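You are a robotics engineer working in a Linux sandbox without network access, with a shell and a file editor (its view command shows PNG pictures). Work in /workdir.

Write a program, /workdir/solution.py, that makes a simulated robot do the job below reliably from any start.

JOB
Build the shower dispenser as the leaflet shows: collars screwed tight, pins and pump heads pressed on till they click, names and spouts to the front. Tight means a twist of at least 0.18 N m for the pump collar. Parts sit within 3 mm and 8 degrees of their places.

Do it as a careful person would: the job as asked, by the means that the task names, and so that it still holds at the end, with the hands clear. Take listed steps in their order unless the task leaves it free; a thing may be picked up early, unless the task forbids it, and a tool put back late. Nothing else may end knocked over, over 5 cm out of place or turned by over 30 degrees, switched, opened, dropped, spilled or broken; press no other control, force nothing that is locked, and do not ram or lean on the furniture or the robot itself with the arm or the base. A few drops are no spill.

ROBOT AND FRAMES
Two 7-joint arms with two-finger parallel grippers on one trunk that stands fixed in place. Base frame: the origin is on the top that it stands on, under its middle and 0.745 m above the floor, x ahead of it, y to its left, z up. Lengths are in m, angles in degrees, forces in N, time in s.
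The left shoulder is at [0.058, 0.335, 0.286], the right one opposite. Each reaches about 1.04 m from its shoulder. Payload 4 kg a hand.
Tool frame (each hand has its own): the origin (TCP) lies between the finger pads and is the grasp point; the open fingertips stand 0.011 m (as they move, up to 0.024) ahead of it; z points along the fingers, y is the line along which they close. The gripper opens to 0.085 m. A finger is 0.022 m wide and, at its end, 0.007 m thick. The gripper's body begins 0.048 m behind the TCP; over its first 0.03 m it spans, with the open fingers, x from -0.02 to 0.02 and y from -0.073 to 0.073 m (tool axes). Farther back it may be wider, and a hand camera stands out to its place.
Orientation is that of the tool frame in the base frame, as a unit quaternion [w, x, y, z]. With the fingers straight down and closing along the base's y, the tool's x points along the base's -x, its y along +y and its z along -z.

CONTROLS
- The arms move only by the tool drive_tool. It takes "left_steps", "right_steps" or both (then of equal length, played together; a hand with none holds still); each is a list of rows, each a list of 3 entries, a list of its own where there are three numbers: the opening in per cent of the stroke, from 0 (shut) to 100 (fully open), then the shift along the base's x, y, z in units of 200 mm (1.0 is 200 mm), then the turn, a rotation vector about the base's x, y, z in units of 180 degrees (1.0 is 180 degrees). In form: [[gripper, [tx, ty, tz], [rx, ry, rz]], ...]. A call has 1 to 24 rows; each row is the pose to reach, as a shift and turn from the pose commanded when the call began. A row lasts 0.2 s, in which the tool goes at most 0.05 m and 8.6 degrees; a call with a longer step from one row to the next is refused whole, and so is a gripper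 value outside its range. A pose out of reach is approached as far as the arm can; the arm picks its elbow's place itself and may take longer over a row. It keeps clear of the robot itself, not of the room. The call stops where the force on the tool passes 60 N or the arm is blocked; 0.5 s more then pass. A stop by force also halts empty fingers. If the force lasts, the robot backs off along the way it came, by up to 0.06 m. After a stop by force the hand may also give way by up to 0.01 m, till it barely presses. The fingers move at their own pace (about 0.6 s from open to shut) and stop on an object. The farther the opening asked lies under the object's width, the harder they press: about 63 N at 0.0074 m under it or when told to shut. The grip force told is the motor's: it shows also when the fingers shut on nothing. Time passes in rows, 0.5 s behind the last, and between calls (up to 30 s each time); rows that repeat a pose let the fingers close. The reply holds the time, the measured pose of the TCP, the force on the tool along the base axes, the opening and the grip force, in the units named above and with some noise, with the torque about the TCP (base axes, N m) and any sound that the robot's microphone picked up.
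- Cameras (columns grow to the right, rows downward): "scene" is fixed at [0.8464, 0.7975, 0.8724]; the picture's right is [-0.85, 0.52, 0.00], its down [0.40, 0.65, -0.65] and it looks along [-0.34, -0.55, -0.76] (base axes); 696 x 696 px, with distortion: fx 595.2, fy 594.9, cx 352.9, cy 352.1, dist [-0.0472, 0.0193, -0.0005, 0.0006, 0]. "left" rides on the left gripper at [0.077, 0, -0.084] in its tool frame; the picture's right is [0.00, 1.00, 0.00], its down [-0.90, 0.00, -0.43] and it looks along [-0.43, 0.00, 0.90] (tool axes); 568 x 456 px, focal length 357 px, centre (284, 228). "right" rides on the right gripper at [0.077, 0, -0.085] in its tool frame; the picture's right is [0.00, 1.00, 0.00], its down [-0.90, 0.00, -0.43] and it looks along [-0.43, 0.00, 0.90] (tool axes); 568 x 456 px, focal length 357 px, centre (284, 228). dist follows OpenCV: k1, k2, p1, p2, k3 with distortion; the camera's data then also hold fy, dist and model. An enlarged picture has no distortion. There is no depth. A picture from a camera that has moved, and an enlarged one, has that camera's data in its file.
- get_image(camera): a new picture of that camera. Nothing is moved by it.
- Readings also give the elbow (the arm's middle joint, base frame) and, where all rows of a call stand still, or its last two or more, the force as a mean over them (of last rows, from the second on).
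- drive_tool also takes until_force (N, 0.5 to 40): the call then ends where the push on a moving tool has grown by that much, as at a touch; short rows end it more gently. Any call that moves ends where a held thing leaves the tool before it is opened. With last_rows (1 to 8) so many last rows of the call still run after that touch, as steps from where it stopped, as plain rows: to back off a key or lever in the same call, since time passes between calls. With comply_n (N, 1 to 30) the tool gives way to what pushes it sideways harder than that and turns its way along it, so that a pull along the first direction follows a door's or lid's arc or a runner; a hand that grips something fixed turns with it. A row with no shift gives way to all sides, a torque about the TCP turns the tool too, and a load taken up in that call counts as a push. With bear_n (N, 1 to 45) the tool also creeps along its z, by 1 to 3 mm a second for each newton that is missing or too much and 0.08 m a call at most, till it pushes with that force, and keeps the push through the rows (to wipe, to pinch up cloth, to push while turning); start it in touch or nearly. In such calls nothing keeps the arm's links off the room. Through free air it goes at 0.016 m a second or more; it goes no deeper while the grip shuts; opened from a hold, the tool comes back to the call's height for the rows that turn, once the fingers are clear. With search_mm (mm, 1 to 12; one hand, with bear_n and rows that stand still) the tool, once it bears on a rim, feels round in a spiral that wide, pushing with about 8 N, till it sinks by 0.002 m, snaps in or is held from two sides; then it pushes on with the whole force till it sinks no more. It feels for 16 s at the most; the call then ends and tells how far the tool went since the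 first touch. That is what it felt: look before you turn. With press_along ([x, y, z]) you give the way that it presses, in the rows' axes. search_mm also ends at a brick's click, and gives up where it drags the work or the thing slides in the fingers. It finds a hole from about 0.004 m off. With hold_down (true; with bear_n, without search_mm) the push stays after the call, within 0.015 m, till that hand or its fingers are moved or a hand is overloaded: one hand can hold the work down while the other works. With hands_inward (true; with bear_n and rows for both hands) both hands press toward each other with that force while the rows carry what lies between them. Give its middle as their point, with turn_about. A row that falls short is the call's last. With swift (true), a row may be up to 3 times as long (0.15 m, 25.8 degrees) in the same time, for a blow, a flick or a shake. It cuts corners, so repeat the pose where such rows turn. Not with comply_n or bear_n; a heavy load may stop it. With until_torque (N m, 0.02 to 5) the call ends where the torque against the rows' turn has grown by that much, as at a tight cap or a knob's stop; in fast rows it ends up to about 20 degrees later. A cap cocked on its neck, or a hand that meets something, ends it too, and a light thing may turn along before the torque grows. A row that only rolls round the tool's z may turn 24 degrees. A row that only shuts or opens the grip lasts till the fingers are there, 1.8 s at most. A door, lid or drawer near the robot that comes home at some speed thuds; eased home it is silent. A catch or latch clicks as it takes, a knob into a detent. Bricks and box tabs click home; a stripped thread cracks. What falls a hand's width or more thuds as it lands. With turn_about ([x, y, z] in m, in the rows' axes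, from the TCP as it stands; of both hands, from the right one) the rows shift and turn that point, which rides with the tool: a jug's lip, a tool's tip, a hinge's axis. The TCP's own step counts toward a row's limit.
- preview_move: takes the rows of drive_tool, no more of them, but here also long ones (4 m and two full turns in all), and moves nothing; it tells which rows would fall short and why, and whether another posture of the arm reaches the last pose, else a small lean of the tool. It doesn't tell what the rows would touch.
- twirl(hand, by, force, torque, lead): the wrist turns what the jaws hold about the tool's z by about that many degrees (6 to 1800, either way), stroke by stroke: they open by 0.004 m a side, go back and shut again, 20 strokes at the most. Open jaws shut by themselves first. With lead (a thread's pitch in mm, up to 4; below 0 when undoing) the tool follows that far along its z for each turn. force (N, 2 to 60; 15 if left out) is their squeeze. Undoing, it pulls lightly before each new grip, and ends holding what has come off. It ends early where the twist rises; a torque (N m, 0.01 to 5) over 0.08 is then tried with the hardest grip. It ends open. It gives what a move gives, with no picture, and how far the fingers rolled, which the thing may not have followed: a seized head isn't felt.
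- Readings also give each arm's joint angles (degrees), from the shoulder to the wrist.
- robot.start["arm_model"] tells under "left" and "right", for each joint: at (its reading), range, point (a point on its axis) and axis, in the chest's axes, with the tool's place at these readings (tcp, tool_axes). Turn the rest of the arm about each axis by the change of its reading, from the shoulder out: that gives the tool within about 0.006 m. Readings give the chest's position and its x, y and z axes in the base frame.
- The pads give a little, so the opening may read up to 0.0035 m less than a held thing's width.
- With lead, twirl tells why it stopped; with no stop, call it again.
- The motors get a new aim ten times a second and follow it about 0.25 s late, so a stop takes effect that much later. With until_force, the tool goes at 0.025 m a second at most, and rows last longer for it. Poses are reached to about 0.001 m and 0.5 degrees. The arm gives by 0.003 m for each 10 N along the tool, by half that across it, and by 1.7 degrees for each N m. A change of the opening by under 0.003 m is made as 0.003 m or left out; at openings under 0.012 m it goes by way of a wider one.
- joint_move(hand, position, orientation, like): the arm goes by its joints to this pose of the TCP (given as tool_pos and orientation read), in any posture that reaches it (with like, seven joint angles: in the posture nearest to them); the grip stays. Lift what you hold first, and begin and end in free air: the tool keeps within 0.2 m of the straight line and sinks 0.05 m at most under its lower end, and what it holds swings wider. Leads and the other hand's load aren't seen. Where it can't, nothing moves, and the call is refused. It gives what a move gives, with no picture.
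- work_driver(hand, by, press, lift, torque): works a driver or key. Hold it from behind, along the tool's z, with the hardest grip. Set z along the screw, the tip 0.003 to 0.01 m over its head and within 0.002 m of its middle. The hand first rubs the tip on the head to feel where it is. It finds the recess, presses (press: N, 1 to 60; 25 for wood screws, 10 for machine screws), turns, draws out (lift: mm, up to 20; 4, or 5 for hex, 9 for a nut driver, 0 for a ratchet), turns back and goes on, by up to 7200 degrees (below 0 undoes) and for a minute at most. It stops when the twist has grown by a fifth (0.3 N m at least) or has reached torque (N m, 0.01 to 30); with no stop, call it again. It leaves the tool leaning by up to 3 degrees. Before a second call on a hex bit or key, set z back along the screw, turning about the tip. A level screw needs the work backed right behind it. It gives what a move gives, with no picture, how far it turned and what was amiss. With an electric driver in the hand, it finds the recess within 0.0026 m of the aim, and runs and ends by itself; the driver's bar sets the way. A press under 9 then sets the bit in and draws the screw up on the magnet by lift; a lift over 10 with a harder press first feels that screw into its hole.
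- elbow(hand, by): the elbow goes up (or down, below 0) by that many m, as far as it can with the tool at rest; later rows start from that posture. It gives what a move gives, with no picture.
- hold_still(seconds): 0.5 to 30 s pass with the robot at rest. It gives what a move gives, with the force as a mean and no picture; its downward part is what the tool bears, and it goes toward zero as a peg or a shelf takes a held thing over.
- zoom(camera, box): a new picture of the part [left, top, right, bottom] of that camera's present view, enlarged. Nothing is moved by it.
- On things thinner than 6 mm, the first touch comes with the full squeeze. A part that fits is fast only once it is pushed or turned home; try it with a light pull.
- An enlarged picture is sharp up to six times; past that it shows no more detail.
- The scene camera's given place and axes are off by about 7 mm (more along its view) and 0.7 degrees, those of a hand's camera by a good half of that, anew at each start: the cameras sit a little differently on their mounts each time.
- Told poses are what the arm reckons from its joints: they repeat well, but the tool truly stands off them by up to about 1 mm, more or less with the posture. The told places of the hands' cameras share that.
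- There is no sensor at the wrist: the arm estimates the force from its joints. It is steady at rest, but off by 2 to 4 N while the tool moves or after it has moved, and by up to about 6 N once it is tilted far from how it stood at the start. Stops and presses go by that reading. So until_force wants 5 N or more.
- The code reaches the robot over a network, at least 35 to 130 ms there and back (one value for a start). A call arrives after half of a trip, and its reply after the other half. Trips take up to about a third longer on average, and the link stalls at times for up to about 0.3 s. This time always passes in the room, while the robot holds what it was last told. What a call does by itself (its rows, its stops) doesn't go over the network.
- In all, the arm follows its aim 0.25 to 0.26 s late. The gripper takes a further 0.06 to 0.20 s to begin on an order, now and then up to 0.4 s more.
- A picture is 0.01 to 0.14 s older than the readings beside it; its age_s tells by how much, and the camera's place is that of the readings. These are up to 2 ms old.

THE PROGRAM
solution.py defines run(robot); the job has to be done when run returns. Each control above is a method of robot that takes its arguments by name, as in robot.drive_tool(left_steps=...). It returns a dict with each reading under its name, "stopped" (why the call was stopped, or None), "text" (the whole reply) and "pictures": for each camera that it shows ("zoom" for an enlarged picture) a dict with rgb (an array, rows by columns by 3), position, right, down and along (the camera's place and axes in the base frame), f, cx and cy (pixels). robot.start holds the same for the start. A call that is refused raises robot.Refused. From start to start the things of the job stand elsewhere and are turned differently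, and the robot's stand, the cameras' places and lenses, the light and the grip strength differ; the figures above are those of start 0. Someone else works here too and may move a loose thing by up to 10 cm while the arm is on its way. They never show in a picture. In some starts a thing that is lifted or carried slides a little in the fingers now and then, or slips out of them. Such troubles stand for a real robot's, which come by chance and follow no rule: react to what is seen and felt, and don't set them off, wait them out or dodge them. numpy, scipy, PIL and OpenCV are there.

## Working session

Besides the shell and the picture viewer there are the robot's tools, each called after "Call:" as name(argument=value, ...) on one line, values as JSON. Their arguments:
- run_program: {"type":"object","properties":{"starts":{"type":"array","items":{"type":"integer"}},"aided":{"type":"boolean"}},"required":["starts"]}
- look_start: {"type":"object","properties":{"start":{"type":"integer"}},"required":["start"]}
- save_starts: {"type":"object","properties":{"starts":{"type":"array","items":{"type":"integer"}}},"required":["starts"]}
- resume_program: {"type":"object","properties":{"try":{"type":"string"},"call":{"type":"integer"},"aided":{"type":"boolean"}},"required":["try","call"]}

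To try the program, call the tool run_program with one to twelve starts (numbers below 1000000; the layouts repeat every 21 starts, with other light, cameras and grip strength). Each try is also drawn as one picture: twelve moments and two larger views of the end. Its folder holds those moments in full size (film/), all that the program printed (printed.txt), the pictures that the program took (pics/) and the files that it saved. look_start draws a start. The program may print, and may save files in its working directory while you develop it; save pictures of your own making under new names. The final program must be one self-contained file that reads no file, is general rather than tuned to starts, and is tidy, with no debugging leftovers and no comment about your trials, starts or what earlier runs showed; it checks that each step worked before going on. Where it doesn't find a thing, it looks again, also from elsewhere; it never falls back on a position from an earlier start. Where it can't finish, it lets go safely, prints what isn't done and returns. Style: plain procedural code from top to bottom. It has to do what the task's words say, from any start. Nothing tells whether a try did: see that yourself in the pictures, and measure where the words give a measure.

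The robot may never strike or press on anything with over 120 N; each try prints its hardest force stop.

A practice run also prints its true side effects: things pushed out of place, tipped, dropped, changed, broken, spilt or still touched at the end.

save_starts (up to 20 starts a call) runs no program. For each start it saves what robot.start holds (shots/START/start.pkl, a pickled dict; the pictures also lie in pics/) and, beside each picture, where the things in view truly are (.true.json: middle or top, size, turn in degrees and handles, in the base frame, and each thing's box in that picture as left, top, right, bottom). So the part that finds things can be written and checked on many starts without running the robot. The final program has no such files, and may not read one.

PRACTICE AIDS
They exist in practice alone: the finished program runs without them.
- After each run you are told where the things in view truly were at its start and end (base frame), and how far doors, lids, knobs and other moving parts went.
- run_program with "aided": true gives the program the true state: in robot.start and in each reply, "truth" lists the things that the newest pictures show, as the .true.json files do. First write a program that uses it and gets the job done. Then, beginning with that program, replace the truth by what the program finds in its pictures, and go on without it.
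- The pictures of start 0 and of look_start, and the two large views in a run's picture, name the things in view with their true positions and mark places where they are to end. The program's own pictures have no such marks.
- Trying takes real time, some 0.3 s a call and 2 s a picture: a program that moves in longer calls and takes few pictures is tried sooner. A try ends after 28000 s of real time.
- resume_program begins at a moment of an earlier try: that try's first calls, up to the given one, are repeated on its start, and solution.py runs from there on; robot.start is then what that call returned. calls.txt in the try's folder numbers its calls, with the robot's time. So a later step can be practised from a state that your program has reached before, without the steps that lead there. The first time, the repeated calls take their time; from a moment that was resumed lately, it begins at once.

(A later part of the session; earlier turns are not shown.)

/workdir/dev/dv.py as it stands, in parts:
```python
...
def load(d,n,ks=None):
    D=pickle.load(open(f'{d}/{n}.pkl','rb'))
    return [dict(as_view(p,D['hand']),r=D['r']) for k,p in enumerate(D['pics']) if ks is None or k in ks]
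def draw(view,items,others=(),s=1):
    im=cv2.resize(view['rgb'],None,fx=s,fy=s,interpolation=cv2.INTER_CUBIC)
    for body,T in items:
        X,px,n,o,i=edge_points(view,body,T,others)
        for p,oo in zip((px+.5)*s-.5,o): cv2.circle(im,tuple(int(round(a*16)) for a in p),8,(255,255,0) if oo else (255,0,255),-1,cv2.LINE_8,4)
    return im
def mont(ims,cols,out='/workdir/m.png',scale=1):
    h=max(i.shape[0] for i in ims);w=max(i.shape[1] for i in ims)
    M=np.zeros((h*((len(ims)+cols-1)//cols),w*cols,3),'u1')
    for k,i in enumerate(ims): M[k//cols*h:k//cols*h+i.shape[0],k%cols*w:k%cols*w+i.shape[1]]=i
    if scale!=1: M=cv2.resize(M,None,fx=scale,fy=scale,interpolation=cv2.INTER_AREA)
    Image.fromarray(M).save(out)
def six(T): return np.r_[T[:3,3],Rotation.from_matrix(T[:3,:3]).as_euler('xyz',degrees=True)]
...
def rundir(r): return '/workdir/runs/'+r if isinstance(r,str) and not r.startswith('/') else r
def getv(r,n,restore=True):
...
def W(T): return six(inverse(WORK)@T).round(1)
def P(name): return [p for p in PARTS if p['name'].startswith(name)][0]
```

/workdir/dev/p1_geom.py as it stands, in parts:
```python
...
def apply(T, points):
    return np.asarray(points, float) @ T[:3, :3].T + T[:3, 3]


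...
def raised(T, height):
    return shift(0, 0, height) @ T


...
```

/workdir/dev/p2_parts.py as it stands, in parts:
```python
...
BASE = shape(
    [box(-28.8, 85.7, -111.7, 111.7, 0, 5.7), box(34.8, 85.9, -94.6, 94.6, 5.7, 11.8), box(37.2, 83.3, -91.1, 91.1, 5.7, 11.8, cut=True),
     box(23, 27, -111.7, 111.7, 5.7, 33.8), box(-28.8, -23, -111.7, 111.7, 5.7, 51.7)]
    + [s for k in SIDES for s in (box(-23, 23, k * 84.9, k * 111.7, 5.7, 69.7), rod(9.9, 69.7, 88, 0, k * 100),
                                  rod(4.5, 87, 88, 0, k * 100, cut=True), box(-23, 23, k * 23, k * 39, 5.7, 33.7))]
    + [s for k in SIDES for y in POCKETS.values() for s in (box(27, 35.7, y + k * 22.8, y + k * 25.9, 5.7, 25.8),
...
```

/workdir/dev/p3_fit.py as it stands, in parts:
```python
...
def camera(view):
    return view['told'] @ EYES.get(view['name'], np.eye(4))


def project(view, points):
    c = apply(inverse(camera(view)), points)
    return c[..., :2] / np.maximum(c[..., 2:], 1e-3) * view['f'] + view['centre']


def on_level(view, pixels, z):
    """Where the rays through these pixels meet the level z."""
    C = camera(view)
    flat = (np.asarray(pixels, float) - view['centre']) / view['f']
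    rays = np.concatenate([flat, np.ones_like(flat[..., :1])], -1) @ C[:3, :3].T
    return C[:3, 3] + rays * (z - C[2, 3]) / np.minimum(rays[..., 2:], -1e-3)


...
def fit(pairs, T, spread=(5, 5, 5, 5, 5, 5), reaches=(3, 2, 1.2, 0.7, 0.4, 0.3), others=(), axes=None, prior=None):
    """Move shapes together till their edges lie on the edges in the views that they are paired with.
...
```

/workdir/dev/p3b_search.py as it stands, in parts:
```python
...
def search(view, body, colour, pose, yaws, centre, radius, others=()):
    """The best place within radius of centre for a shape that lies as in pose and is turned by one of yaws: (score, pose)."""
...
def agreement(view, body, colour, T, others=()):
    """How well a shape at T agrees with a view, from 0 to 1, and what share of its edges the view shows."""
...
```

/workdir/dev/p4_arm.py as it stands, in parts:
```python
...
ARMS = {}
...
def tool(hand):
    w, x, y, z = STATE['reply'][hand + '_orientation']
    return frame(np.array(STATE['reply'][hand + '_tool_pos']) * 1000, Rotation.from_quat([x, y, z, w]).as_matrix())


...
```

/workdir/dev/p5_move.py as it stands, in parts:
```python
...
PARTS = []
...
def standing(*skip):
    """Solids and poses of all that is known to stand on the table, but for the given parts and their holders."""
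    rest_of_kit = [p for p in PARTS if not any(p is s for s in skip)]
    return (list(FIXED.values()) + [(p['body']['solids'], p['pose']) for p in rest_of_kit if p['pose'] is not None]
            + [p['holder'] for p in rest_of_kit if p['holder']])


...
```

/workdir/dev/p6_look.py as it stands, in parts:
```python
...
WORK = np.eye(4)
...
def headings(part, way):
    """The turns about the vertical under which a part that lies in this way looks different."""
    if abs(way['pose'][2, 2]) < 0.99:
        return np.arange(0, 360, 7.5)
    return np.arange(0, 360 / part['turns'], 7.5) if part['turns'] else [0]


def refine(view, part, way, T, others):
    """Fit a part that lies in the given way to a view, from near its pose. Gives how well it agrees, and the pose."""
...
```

Call:
run_program(starts=[0,6], aided=true)

```text
start 0: the program ran to its end; ended at 94 s after 56 calls; force stops 0; side effects: none; picture: runs/013_start0/film.png
truly, at the start (base frame, m): refill bottle middle [0.4, 0.018, 0.064], turned 21.0 degrees; name plate middle [0.605, -0.079, 0.027], turned 90.0 degrees; dosing pump middle [0.4, 0.435, 0.078], turned 90.0 degrees; refill bottle middle [0.427, -0.202, 0.022], turned -21.0 degrees; name plate middle [0.605, 0.085, 0.027], turned 90.0 degrees; dosing pump middle [0.4, 0.517, 0.078], turned 90.0 degrees; refill bottle middle [0.4, 0.085, 0.064], turned 90.0 degrees; name plate middle [0.605, 0.003, 0.027], turned 90.0 degrees; dosing pump middle [0.4, 0.599, 0.078], turned 90.0 degrees; locking bar middle [0.59, 0.26, 0.025], turned 90.0 degrees; drip trough middle [0.468, 0.0, 0.02], turned 90.0 degrees; drip grid middle [0.572, -0.016, 0.023], turned -90.0 degrees; pump collar middle [0.482, 0.44, 0.022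], turned -175.0 degrees; pump head middle [0.544, 0.435, 0.021], turned 90.0 degrees; pump collar middle [0.465, 0.517, 0.022], turned 90.0 degrees; pump head middle [0.544, 0.517, 0.021], turned 90.0 degrees
truly, at the end (base frame, m): refill bottle middle [0.4, 0.018, 0.064], turned 21.0 degrees; name plate middle [0.605, -0.079, 0.027], turned 90.0 degrees; dosing pump middle [0.4, 0.435, 0.078], turned 90.0 degrees; refill bottle middle [0.427, -0.202, 0.022], turned -21.0 degrees; name plate middle [0.605, 0.085, 0.027], turned 90.0 degrees; dosing pump middle [0.4, 0.517, 0.078], turned 90.0 degrees; refill bottle middle [0.4, 0.085, 0.064], turned 90.0 degrees; name plate middle [0.605, 0.003, 0.027], turned 90.0 degrees; dosing pump middle [0.4, 0.599, 0.078], turned 90.0 degrees; locking bar middle [0.59, 0.26, 0.025], turned 90.0 degrees; drip trough middle [0.468, 0.0, 0.02], turned 90.0 degrees; drip grid middle [0.572, -0.016, 0.023], turned -90.0 degrees; pump collar middle [0.482, 0.44, 0.022], turned -175.0 degrees; pump head middle [0.544, 0.435, 0.021], turned 90.0 degrees; pump collar middle [0.465, 0.517, 0.022], turned 90.0 degrees; pump head middle [0.544, 0.517, 0.021], turned 90.0 degrees

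start 6: the program ran to its end; ended at 90 s after 57 calls; force stops 0; side effects: none; picture: runs/013_start6/film.png
truly, at the start (base frame, m): refill bottle middle [0.208, -0.047, 0.064], turned 17.0 degrees; name plate middle [0.301, -0.272, 0.027], turned 45.0 degrees; dosing pump middle [0.52, 0.237, 0.078], turned 45.0 degrees; refill bottle middle [0.075, -0.214, 0.022], turned 66.0 degrees; name plate middle [0.417, -0.156, 0.027], turned 45.0 degrees; dosing pump middle [0.578, 0.295, 0.078], turned 45.0 degrees; refill bottle middle [0.26, 0.018, 0.064], turned 88.0 degrees; name plate middle [0.359, -0.214, 0.027], turned 45.0 degrees; dosing pump middle [0.636, 0.353, 0.078], turned 45.0 degrees; locking bar middle [0.53, -0.021, 0.025], turned 45.0 degrees; drip trough middle [0.26, -0.119, 0.02], turned 45.0 degrees; drip grid middle [0.313, -0.171, 0.023], turned 45.0 degrees; pump collar middle [0.566, 0.191, 0.022], turned 45.0 degrees; pump head middle [0.623, 0.154, 0.021], turned -170.0 degrees; pump collar middle [0.624, 0.249, 0.022], turned 45.0 degrees; pump head middle [0.679, 0.193, 0.021], turned 45.0 degrees
truly, at the end (base frame, m): refill bottle middle [0.208, -0.047, 0.064], turned 17.0 degrees; name plate middle [0.301, -0.272, 0.027], turned 45.0 degrees; dosing pump middle [0.52, 0.237, 0.078], turned 45.0 degrees; refill bottle middle [0.075, -0.214, 0.022], turned 66.0 degrees; name plate middle [0.417, -0.156, 0.027], turned 45.0 degrees; dosing pump middle [0.578, 0.295, 0.078], turned 45.0 degrees; refill bottle middle [0.26, 0.018, 0.064], turned 88.0 degrees; name plate middle [0.359, -0.214, 0.027], turned 45.0 degrees; dosing pump middle [0.636, 0.353, 0.078], turned 45.0 degrees; locking bar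 middle [0.53, -0.021, 0.025], turned 45.0 degrees; drip trough middle [0.26, -0.119, 0.02], turned 45.0 degrees; drip grid middle [0.313, -0.171, 0.023], turned 45.0 degrees; pump collar middle [0.566, 0.191, 0.022], turned 45.0 degrees; pump head middle [0.623, 0.154, 0.021], turned -170.0 degrees; pump collar middle [0.624, 0.249, 0.022], turned 45.0 degrees; pump head middle [0.679, 0.193, 0.021], turned 45.0 degrees
```

```bash
cd /workdir; grep -A40 "=====" runs/013_start0/log.txt | cut -c1-200; grep -B24 "=====" runs/013_start6/log.txt | cut -c1-100 | tail -24;  grep -A8 "=====" runs/013_start6/log.txt | cut -c1-200
```

```text
  51   47.3  ===== drip trough
  51   47.3  plan drip trough ('left', '3.9', 19.0, 'W[  53.6 -295.    31.8  180.     0.   -90. ]', 'W[  80.7  -35.    37.9 -180.     0.   -90. ]', '0.0', False) cpu0.6
  52   86.2  set_opening left 19.00 -> None cpu0.0
  54   93.1  travel left W[  53.6 -295.   101.8  180.     0.   -90. ] -> True cpu0.0
  56   94.2   snap left #32 f411
  56   94.2   recognise drip trough left [469.99   2.84  19.98] 12 -> (0.75,way2,W[  37.3 -267.6   22.   174.5   90.   174.4]) cpu0.3
  56   94.2  inspect drip trough left -> True cpu0.4
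  56   94.2  plan drip trough None cpu0.4
  52   46.3    recognise blue name plate scene [ 362.51 -209.82   30.  ] 21.40 -> (0.95,way0,W[ 170.
  52   46.3   seek blue name plate scene arr(28, 3) -> True cpu0.9
  52   46.3  survey list -> None cpu30.5
  52   46.3  drip trough W[  33.2 -260.2   -0.    -0.    -0.  -180. ] [0] False
  52   46.3  drip grid W[ 107.1 -260.2    0.1   -0.     0.1 -179.9] [0] False
  52   46.3  green name plate W[ 170.3 -339.2   -0.    -0.     0.1   -0. ] [0] False
  52   46.3  orange name plate W[ 170.2 -175.4   -0.     0.     0.1   -0. ] [0] False
  52   46.3  blue name plate W[ 170.3 -257.3   -0.     0.     0.1    0. ] [0] False
  52   46.3  green bottle W[ -54.8 -246.3   -0.     0.1   -0.    62.4] [0] False
  52   46.3  orange bottle W[ -47.2 -409.    10.  -139.6   89.9  148.8] [1] False
  52   46.3  blue bottle W[ -64.1 -164.2   -0.     0.2    0.    43.9] [0] False
  52   46.3  locking bar W[154.8  -0.   10.   -0.    0.1 180. ] [0] False
  52   46.3  first pin W[180.2 195.1  23.    0.   -0.   44.8] [0] False
  52   46.3  second pin W[180.2 265.2  23.    0.    0.   45. ] [0] False
  52   46.3  pump of the green bottle W[-34.9 175.   98.    0.   -0.   44.9] [0] False
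  52   46.3  pump of the orange bottle W[-35.  257.2  98.    0.    0.   45. ] [0] False
  52   46.3  pump of the blue bottle W[-34.9 339.4  98.    0.    0.   44.9] [0] False
  52   46.3  collar of the green bottle W[ 30.  257.2   0.    0.    0.   45.3] [0] False
  52   46.3  collar of the orange bottle W[ 30.2 175.2   0.    0.   -0.   44.3] [0] False
  52   46.3  collar of the blue bottle W[ 29.9 339.5   0.    0.    0.   45.2] [0] False
  52   46.3  head of the green bottle W[ 89.9 257.6   0.    0.    0.   -0.6] [0] False
  52   46.3  head of the orange bottle W[111.9 179.3  -0.   -0.   -0.  144.8] [0] False
  52   46.3  head of the blue bottle W[ 89.8 339.8  -0.    0.    0.   -0.7] [0] False
  52   46.3  ===== drip trough
  52   46.3  ===== drip trough
  52   46.3  plan drip trough ('left', '3.3', 19.0, 'W[  53.7 -248.2   31.8  180.     0.   -90. ]', 'W[ 80.7  12.   37.9 180.    0.  -90. ]', '0.0', False) cpu0.5
  53   81.2  set_opening left 19.00 -> None cpu0.0
  55   89.1  travel left W[  53.7 -248.2  101.8  180.     0.   -90. ] -> True cpu0.1
  57   90.2   snap left #33 f405
  57   90.2   recognise drip trough left [ 262.51 -116.19   19.97] 12 -> (0.93,way1,W[  33.4 -266.3   15.9 -180.    -0.    -0.1]) cpu0.3
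  57   90.2  inspect drip trough left -> True cpu0.3
  57   90.2  plan drip trough None cpu0.4
```

```bash
cd /workdir; cat > dev/a.py <<'EOF'
exec(open('/workdir/dev/dv.py').read())
ims=[]
for r,k in(('013_start0',32),('013_start6',33)):
    v=getv(r,k);p=P('drip trough');ims+=[v['rgb'],draw(v,[(q['body'],q['pose']) for q in PARTS[:2]]+[(P('blue bot')['body'],P('blue bot')['pose'])])]
    o=standing(p)
    for w in p['rests']:
        c=on_level(v,project(v,apply(p['pose'],p['core'])),apply(raised(w['pose'],12),p['core'])[2])
        s,T=search(v,w['body'],'white',raised(w['pose'],12),headings(p,w),c,12,o);s2,T2=refine(v,p,w,T,o);print('%.2f'%s,W(T),'%.2f'%s2,W(T2))
    s,T=refine(v,p,p['rests'][0],p['pose'],o);print(s,W(T),agreement(v,p['body'],'white',T,o))
mont(ims,2)
EOF
python dev/a.py
```

```text
0.90 [  43.2 -266.8    0.     0.     0.   172.4] 0.55 [  38.  -264.2    0.     0.     0.   172.6]
0.90 [  43.2 -266.8   16.   180.     0.    -7.6] 0.65 [  43.6 -261.8   16.   180.     0.    -6.1]
0.85 [  36.8 -265.4   22.     0.1   90.     0. ] 0.79 [  37.3 -267.6   22.   179.6   90.   179.5]
0.991544434240648 [  31.3 -262.6    0.1    0.     0.    -0.1] (0.991544434240648, 0.7692307692307693)
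0.83 [  40.4 -253.1    0.     0.     0.   172.5] 0.75 [  37.2 -256.5    0.     0.    -0.   176.8]
0.83 [  33.2 -260.2   16.   180.     0.    -0. ] 0.97 [  33.4 -266.3   15.8 -180.    -0.    -0.1]
0.86 [  29.3 -254.2   22.    -7.5   90.     0. ] 0.33 [  26.3 -250.2   22.  -178.9   90.  -173.4]
0.9746544453079021 [  33.4 -263.6   -0.    -0.    -0.   180. ] (0.9869451697127938, 0.7431506849315068)
```

View /workdir/m.png

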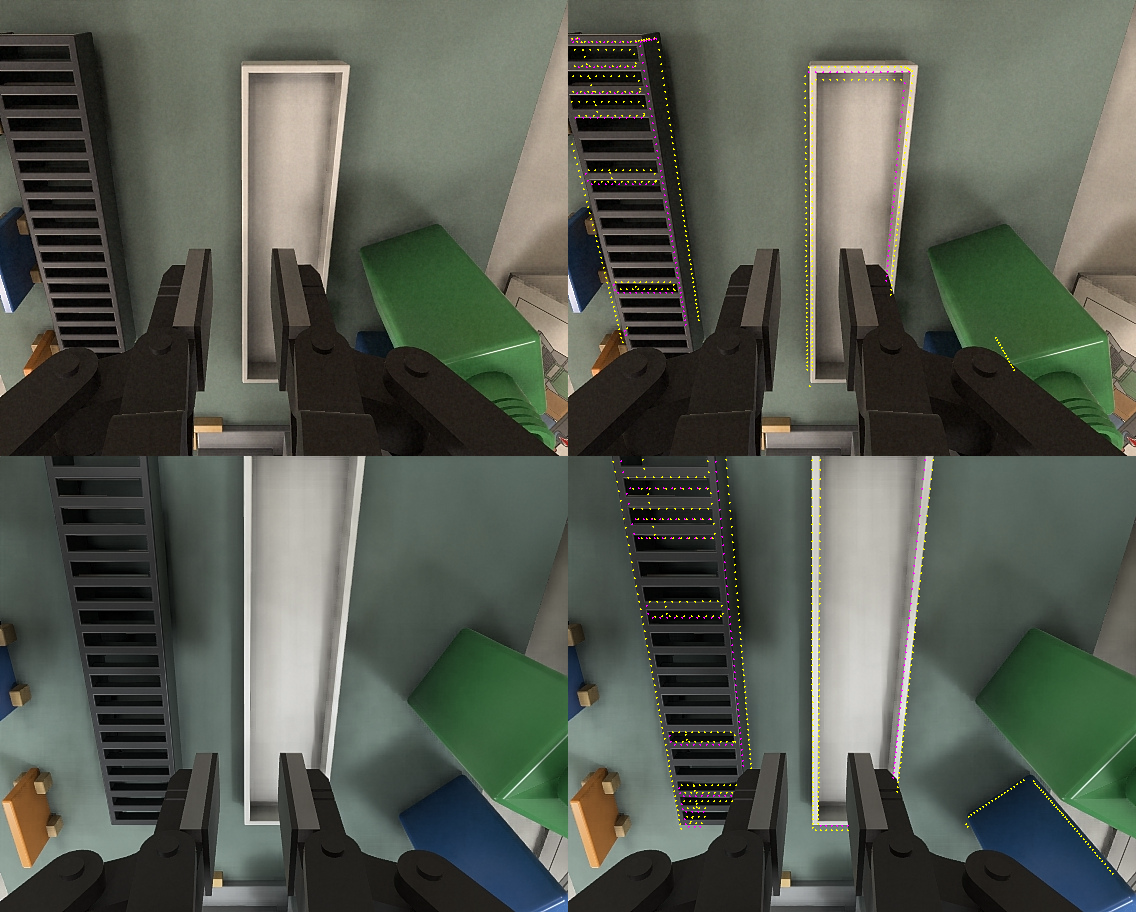

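```bash
cd /workdir; for s in 0 6; do grep -A1 "calibrate\|find_workplace" runs/013_start$s/log.txt | cut -c1-200 | grep -v "^--\|drive\|snap\|set_op"; done; cat > dev/a.py <<'EOF'
exec(open('/workdir/dev/dv.py').read())
for r,k in(('013_start0',32),('013_start6',33)):
    v=getv(r,k);D=pickle.load(open(rundir(r)+'/v%03d.pkl'%k,'rb'));print([t for t in D['truth'] if 'trough' in t['name'] or 'grid' in t['name']])
    for n in('drip trough','drip grid','green bottle'):
        p=P(n);o=standing(p);s,T=refine(v,p,p['rests'][0],p['pose'],o);print(n,six(p['pose']),six(T),six(fit([(v,p['body'])],T,(9,9,9,3,3,3),others=o)[0]))
    print(six(v['tool']),six(tool('left')),six(ARMS['left']['aim']))
EOF
python dev/a.py
```

```text
  13   27.1  calibrate left -> True cpu0.6
  13   27.1  [ 0.07 -0.62 -3.91  0.16 -0.12  0.18]
  22   35.1  calibrate right -> True cpu0.5
  22   35.1  [ 1.82  0.1  -8.18  0.82 -0.11 -0.26]
  28   41.9  find_workplace  -> True cpu1.1
  28   41.9  [436.67 262.8   12.     0.     0.     0.05] [-3.64 -3.84 -7.28 -0.39 -0.39  0.03] W[-2.9  4.7  0.  -0.   0.   0. ] W[-110.7  -26.2  -12.    -0.   -30.     0.2]
  13   26.4  calibrate left -> True cpu0.7
  13   26.4  [-0.63  1.5  -0.3  -0.34 -0.14  0.03]
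  22   34.2  calibrate right -> True cpu0.6
  22   34.2  [-2.54 -0.5   0.84  0.5  -0.41  0.04]
  28   41.0  find_workplace  -> True cpu1.1
  28   41.0  [423.01  91.31  12.     0.     0.   -44.99] [-1.75 -3.65 -1.95 -0.26  0.41 -0.1 ] W[-5.3  5.8 -0.   0.  -0.   0. ] W[-136.2  -65.3  -12.    -0.   -30.     3.4]
[{'name': 'drip trough', 'centre': [0.468, 0.0, 0.02], 'size': [0.18, 0.044, 0.016], 'yaw': 90.0, 'tilt': 0, 'foot_top_z': [0.012, 0.028]}, {'name': 'drip grid', 'centre': [0.572, -0.016, 0.023], 'size': [0.172, 0.036, 0.021], 'yaw': -90.0, 'tilt': 0, 'foot_top_z': [0.012, 0.033]}]
drip trough [469.99   2.84  11.98   0.01   0.     0.03] [468.21   0.25  12.07   0.02   0.01  -0.  ] [468.21   0.25  12.27   0.09   0.09   0.01]
drip grid [573.95 -13.2   12.01   0.06  -0.05  -0.17] [572.4  -11.72  11.89   0.07   0.04   0.01] [572.62 -11.33  11.05   0.53   0.63   0.07]
green bottle [401.66  20.59  11.99   0.07   0.01  25.57] [399.79  18.76  11.9    0.05   0.11  21.42] [399.66  18.87  11.36  -0.71  -0.13  21.17]
[ 490.3   -32.5   113.7  -179.97   -0.01  -89.97] [490.3  -32.5  113.7  180.     0.   -89.92] [490.52 -32.17 113.84 180.     0.01 -89.97]
[{'name': 'drip trough', 'centre': [0.26, -0.119, 0.02], 'size': [0.18, 0.044, 0.016], 'yaw': 45.0, 'tilt': 0, 'foot_top_z': [0.012, 0.028]}, {'name': 'drip grid', 'centre': [0.313, -0.171, 0.023], 'size': [0.172, 0.036, 0.021], 'yaw': 45.0, 'tilt': 0, 'foot_top_z': [0.012, 0.033]}]
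drip trough [ 262.51 -116.19   11.97   -0.01   -0.02  135.04] [ 260.25 -118.74   11.98   -0.01   -0.02  134.96] [ 260.24 -118.66   12.1     0.11   -0.29  134.98]
drip grid [ 314.82 -168.46   12.07   -0.      0.06  135.08] [ 312.97 -170.76   12.06   -0.01   -0.01  135.06] [ 312.67 -170.73   12.36   -0.2    -0.54  135.11]
green bottle [210.11 -44.13  11.97   0.11  -0.03  17.41] [207.4  -45.91  11.93   0.09   0.04  16.42] [207.35 -46.07  11.47  -1.42   0.26  16.45]
[ 285.6  -122.    114.    179.84   -0.12 -134.89] [ 285.6  -122.    114.    179.96   -0.11 -134.82] [ 285.5  -122.22  113.83  179.98    0.01 -134.96]
```

```bash
cd /workdir; for d in 011_start6 012_start6 011_start8 012_start8 012_start1 012_start13; do grep -A1 "find_workplace" runs/$d/log.txt | tail -1| cut -c1-110; done; cat > dev/a.py <<'EOF'
exec(open('/workdir/dev/dv.py').read())
ims=[]
for r in('013_start0','013_start6'):
    v=getv(r,10);getv(r,11)
    for sp in((9,9,2,.1,.1,3),(9,9,.01,.1,.1,3),(9,9,9,3,3,3)):
        T,s,n=fit([(v,BASE)],WORK,sp,(4,3,2,1.5,1,.7,.5,.4));print(r,six(T),'%.2f'%s,agreement(v,BASE,'paper',T))
    print(six(v['tool']),six(camera(v)));ims.append(draw(v,[(BASE,WORK)]))
mont(ims,2)
EOF
python dev/a.py
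```

```text
  28   41.9  [422.57  88.24  12.     0.     0.   -46.19] [-13.71  -0.62  -3.2   -0.26   0.79   1.04] W[-5.3  5
  28   41.5  [420.89  88.58  12.     0.     0.   -45.05] [-4.51 -1.3  -2.82 -0.25  0.41 -0.04] W[-5.3  5.8 -0.
  28   40.1  [421.36  88.96  12.     0.     0.   -44.99] [-4.39  3.56  3.47 -0.38 -0.02  0.04] W[-4.9  6.2 -0.
  28   39.9  [424.    91.52  12.     0.     0.   -44.94] [-0.37  2.7   3.85 -0.38 -0.04 -0.  ] W[-4.9  6.2 -0.
  28   40.5  [485.18 209.81  12.     0.     0.     0.08] [-13.48   5.25  -2.53  -0.39   0.5    0.37] W[-5.2 -6
  28   41.2  [456.08  53.61  12.     0.     0.   -45.24] [ 4.67 -4.32 -2.81 -0.04 -0.08  0.68] W[-1.7 -5.2  0.
013_start0 [436.64 262.78  13.13  -0.06   0.     0.08] 0.56 (0.728460284904461, 1.0)
013_start0 [436.63 262.28  12.    -0.07  -0.23   0.1 ] 0.55 (0.7359676366745213, 1.0)
013_start0 [436.61 262.84  13.23  -0.21   0.1    0.1 ] 0.56 (0.723439027191772, 1.0)
[456.4  335.1  231.9  158.13 -24.03 -20.83] [ 504.32  351.98  338.9  -179.61  -19.77 -120.3 ]
013_start6 [422.98  91.27  11.45  -0.03  -0.01 -44.98] 0.57 (0.7415540459816324, 0.9746657283603096)
013_start6 [423.07  91.39  12.     0.     0.13 -44.99] 0.57 (0.7433732687142148, 0.9746657283603096)
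013_start6 [422.97  91.3   11.6   -0.06   0.08 -44.98] 0.57 (0.741648260339913, 0.9746657283603096)
[473.9  133.3  234.2  157.86 -23.78 -50.47] [ 522.95  125.64  337.26  179.61  -20.03 -149.83]
```

View /workdir/m.png

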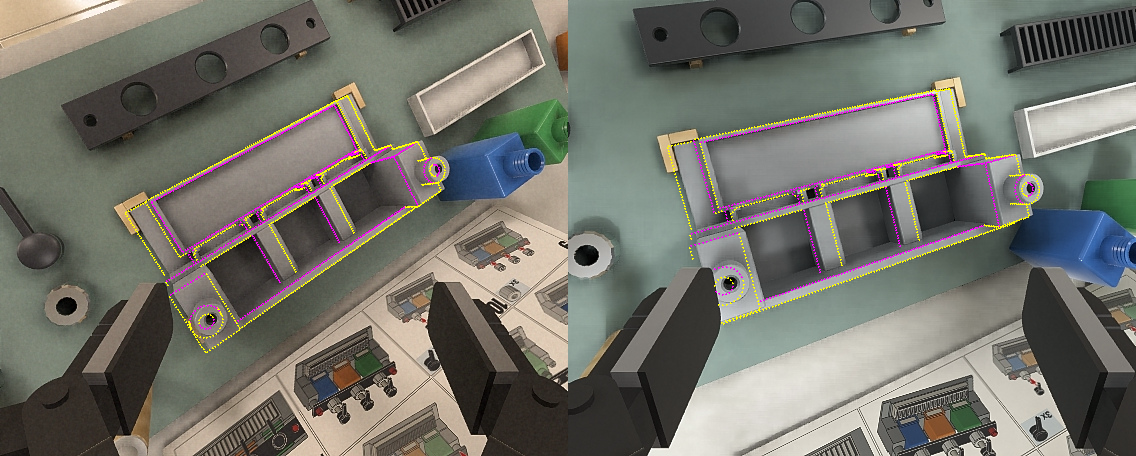

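```bash
cd /workdir; ls; ls dev; wc -l dev/*.py
```

```text
dev
leaf.png
m.png
m1.png
ov.py
ov1.png
ov2.png
ov3.png
pics
rect.py
runs
shots
solution.py
start0
a.py
ba.py
base.pkl
base2.pkl
build.py
dv.py
eye21.pkl
m1.py
m10.py
m11.py
m12.py
m13.py
m14.py
m2.py
m3.py
m4.py
m5.py
m6.py
m7.py
m8.py
m9.py
mini.py
mont.py
ov.py
p0_head.py
p1_geom.py
p2_parts.py
p3_fit.py
p3b_search.py
p4_arm.py
p5_move.py
p6_look.py
p7_plan.py
p8_work.py
sub.py
t1.py
tp.py
x0.py
x1.py
     8 dev/a.py
    41 dev/ba.py
     4 dev/build.py
    68 dev/dv.py
    12 dev/m1.py
    14 dev/m10.py
    14 dev/m11.py
    12 dev/m12.py
    26 dev/m13.py
    26 dev/m14.py
    15 dev/m2.py
     6 dev/m3.py
    21 dev/m4.py
    14 dev/m5.py
    10 dev/m6.py
    14 dev/m7.py
    25 dev/m8.py
    17 dev/m9.py
    25 dev/mini.py
    14 dev/mont.py
    14 dev/ov.py
     7 dev/p0_head.py
   193 dev/p1_geom.py
   129 dev/p2_parts.py
   154 dev/p3_fit.py
   115 dev/p3b_search.py
   110 dev/p4_arm.py
   191 dev/p5_move.py
   253 dev/p6_look.py
   161 dev/p7_plan.py
   190 dev/p8_work.py
     4 dev/sub.py
    20 dev/t1.py
    14 dev/tp.py
    44 dev/x0.py
    31 dev/x1.py
  2016 total
```

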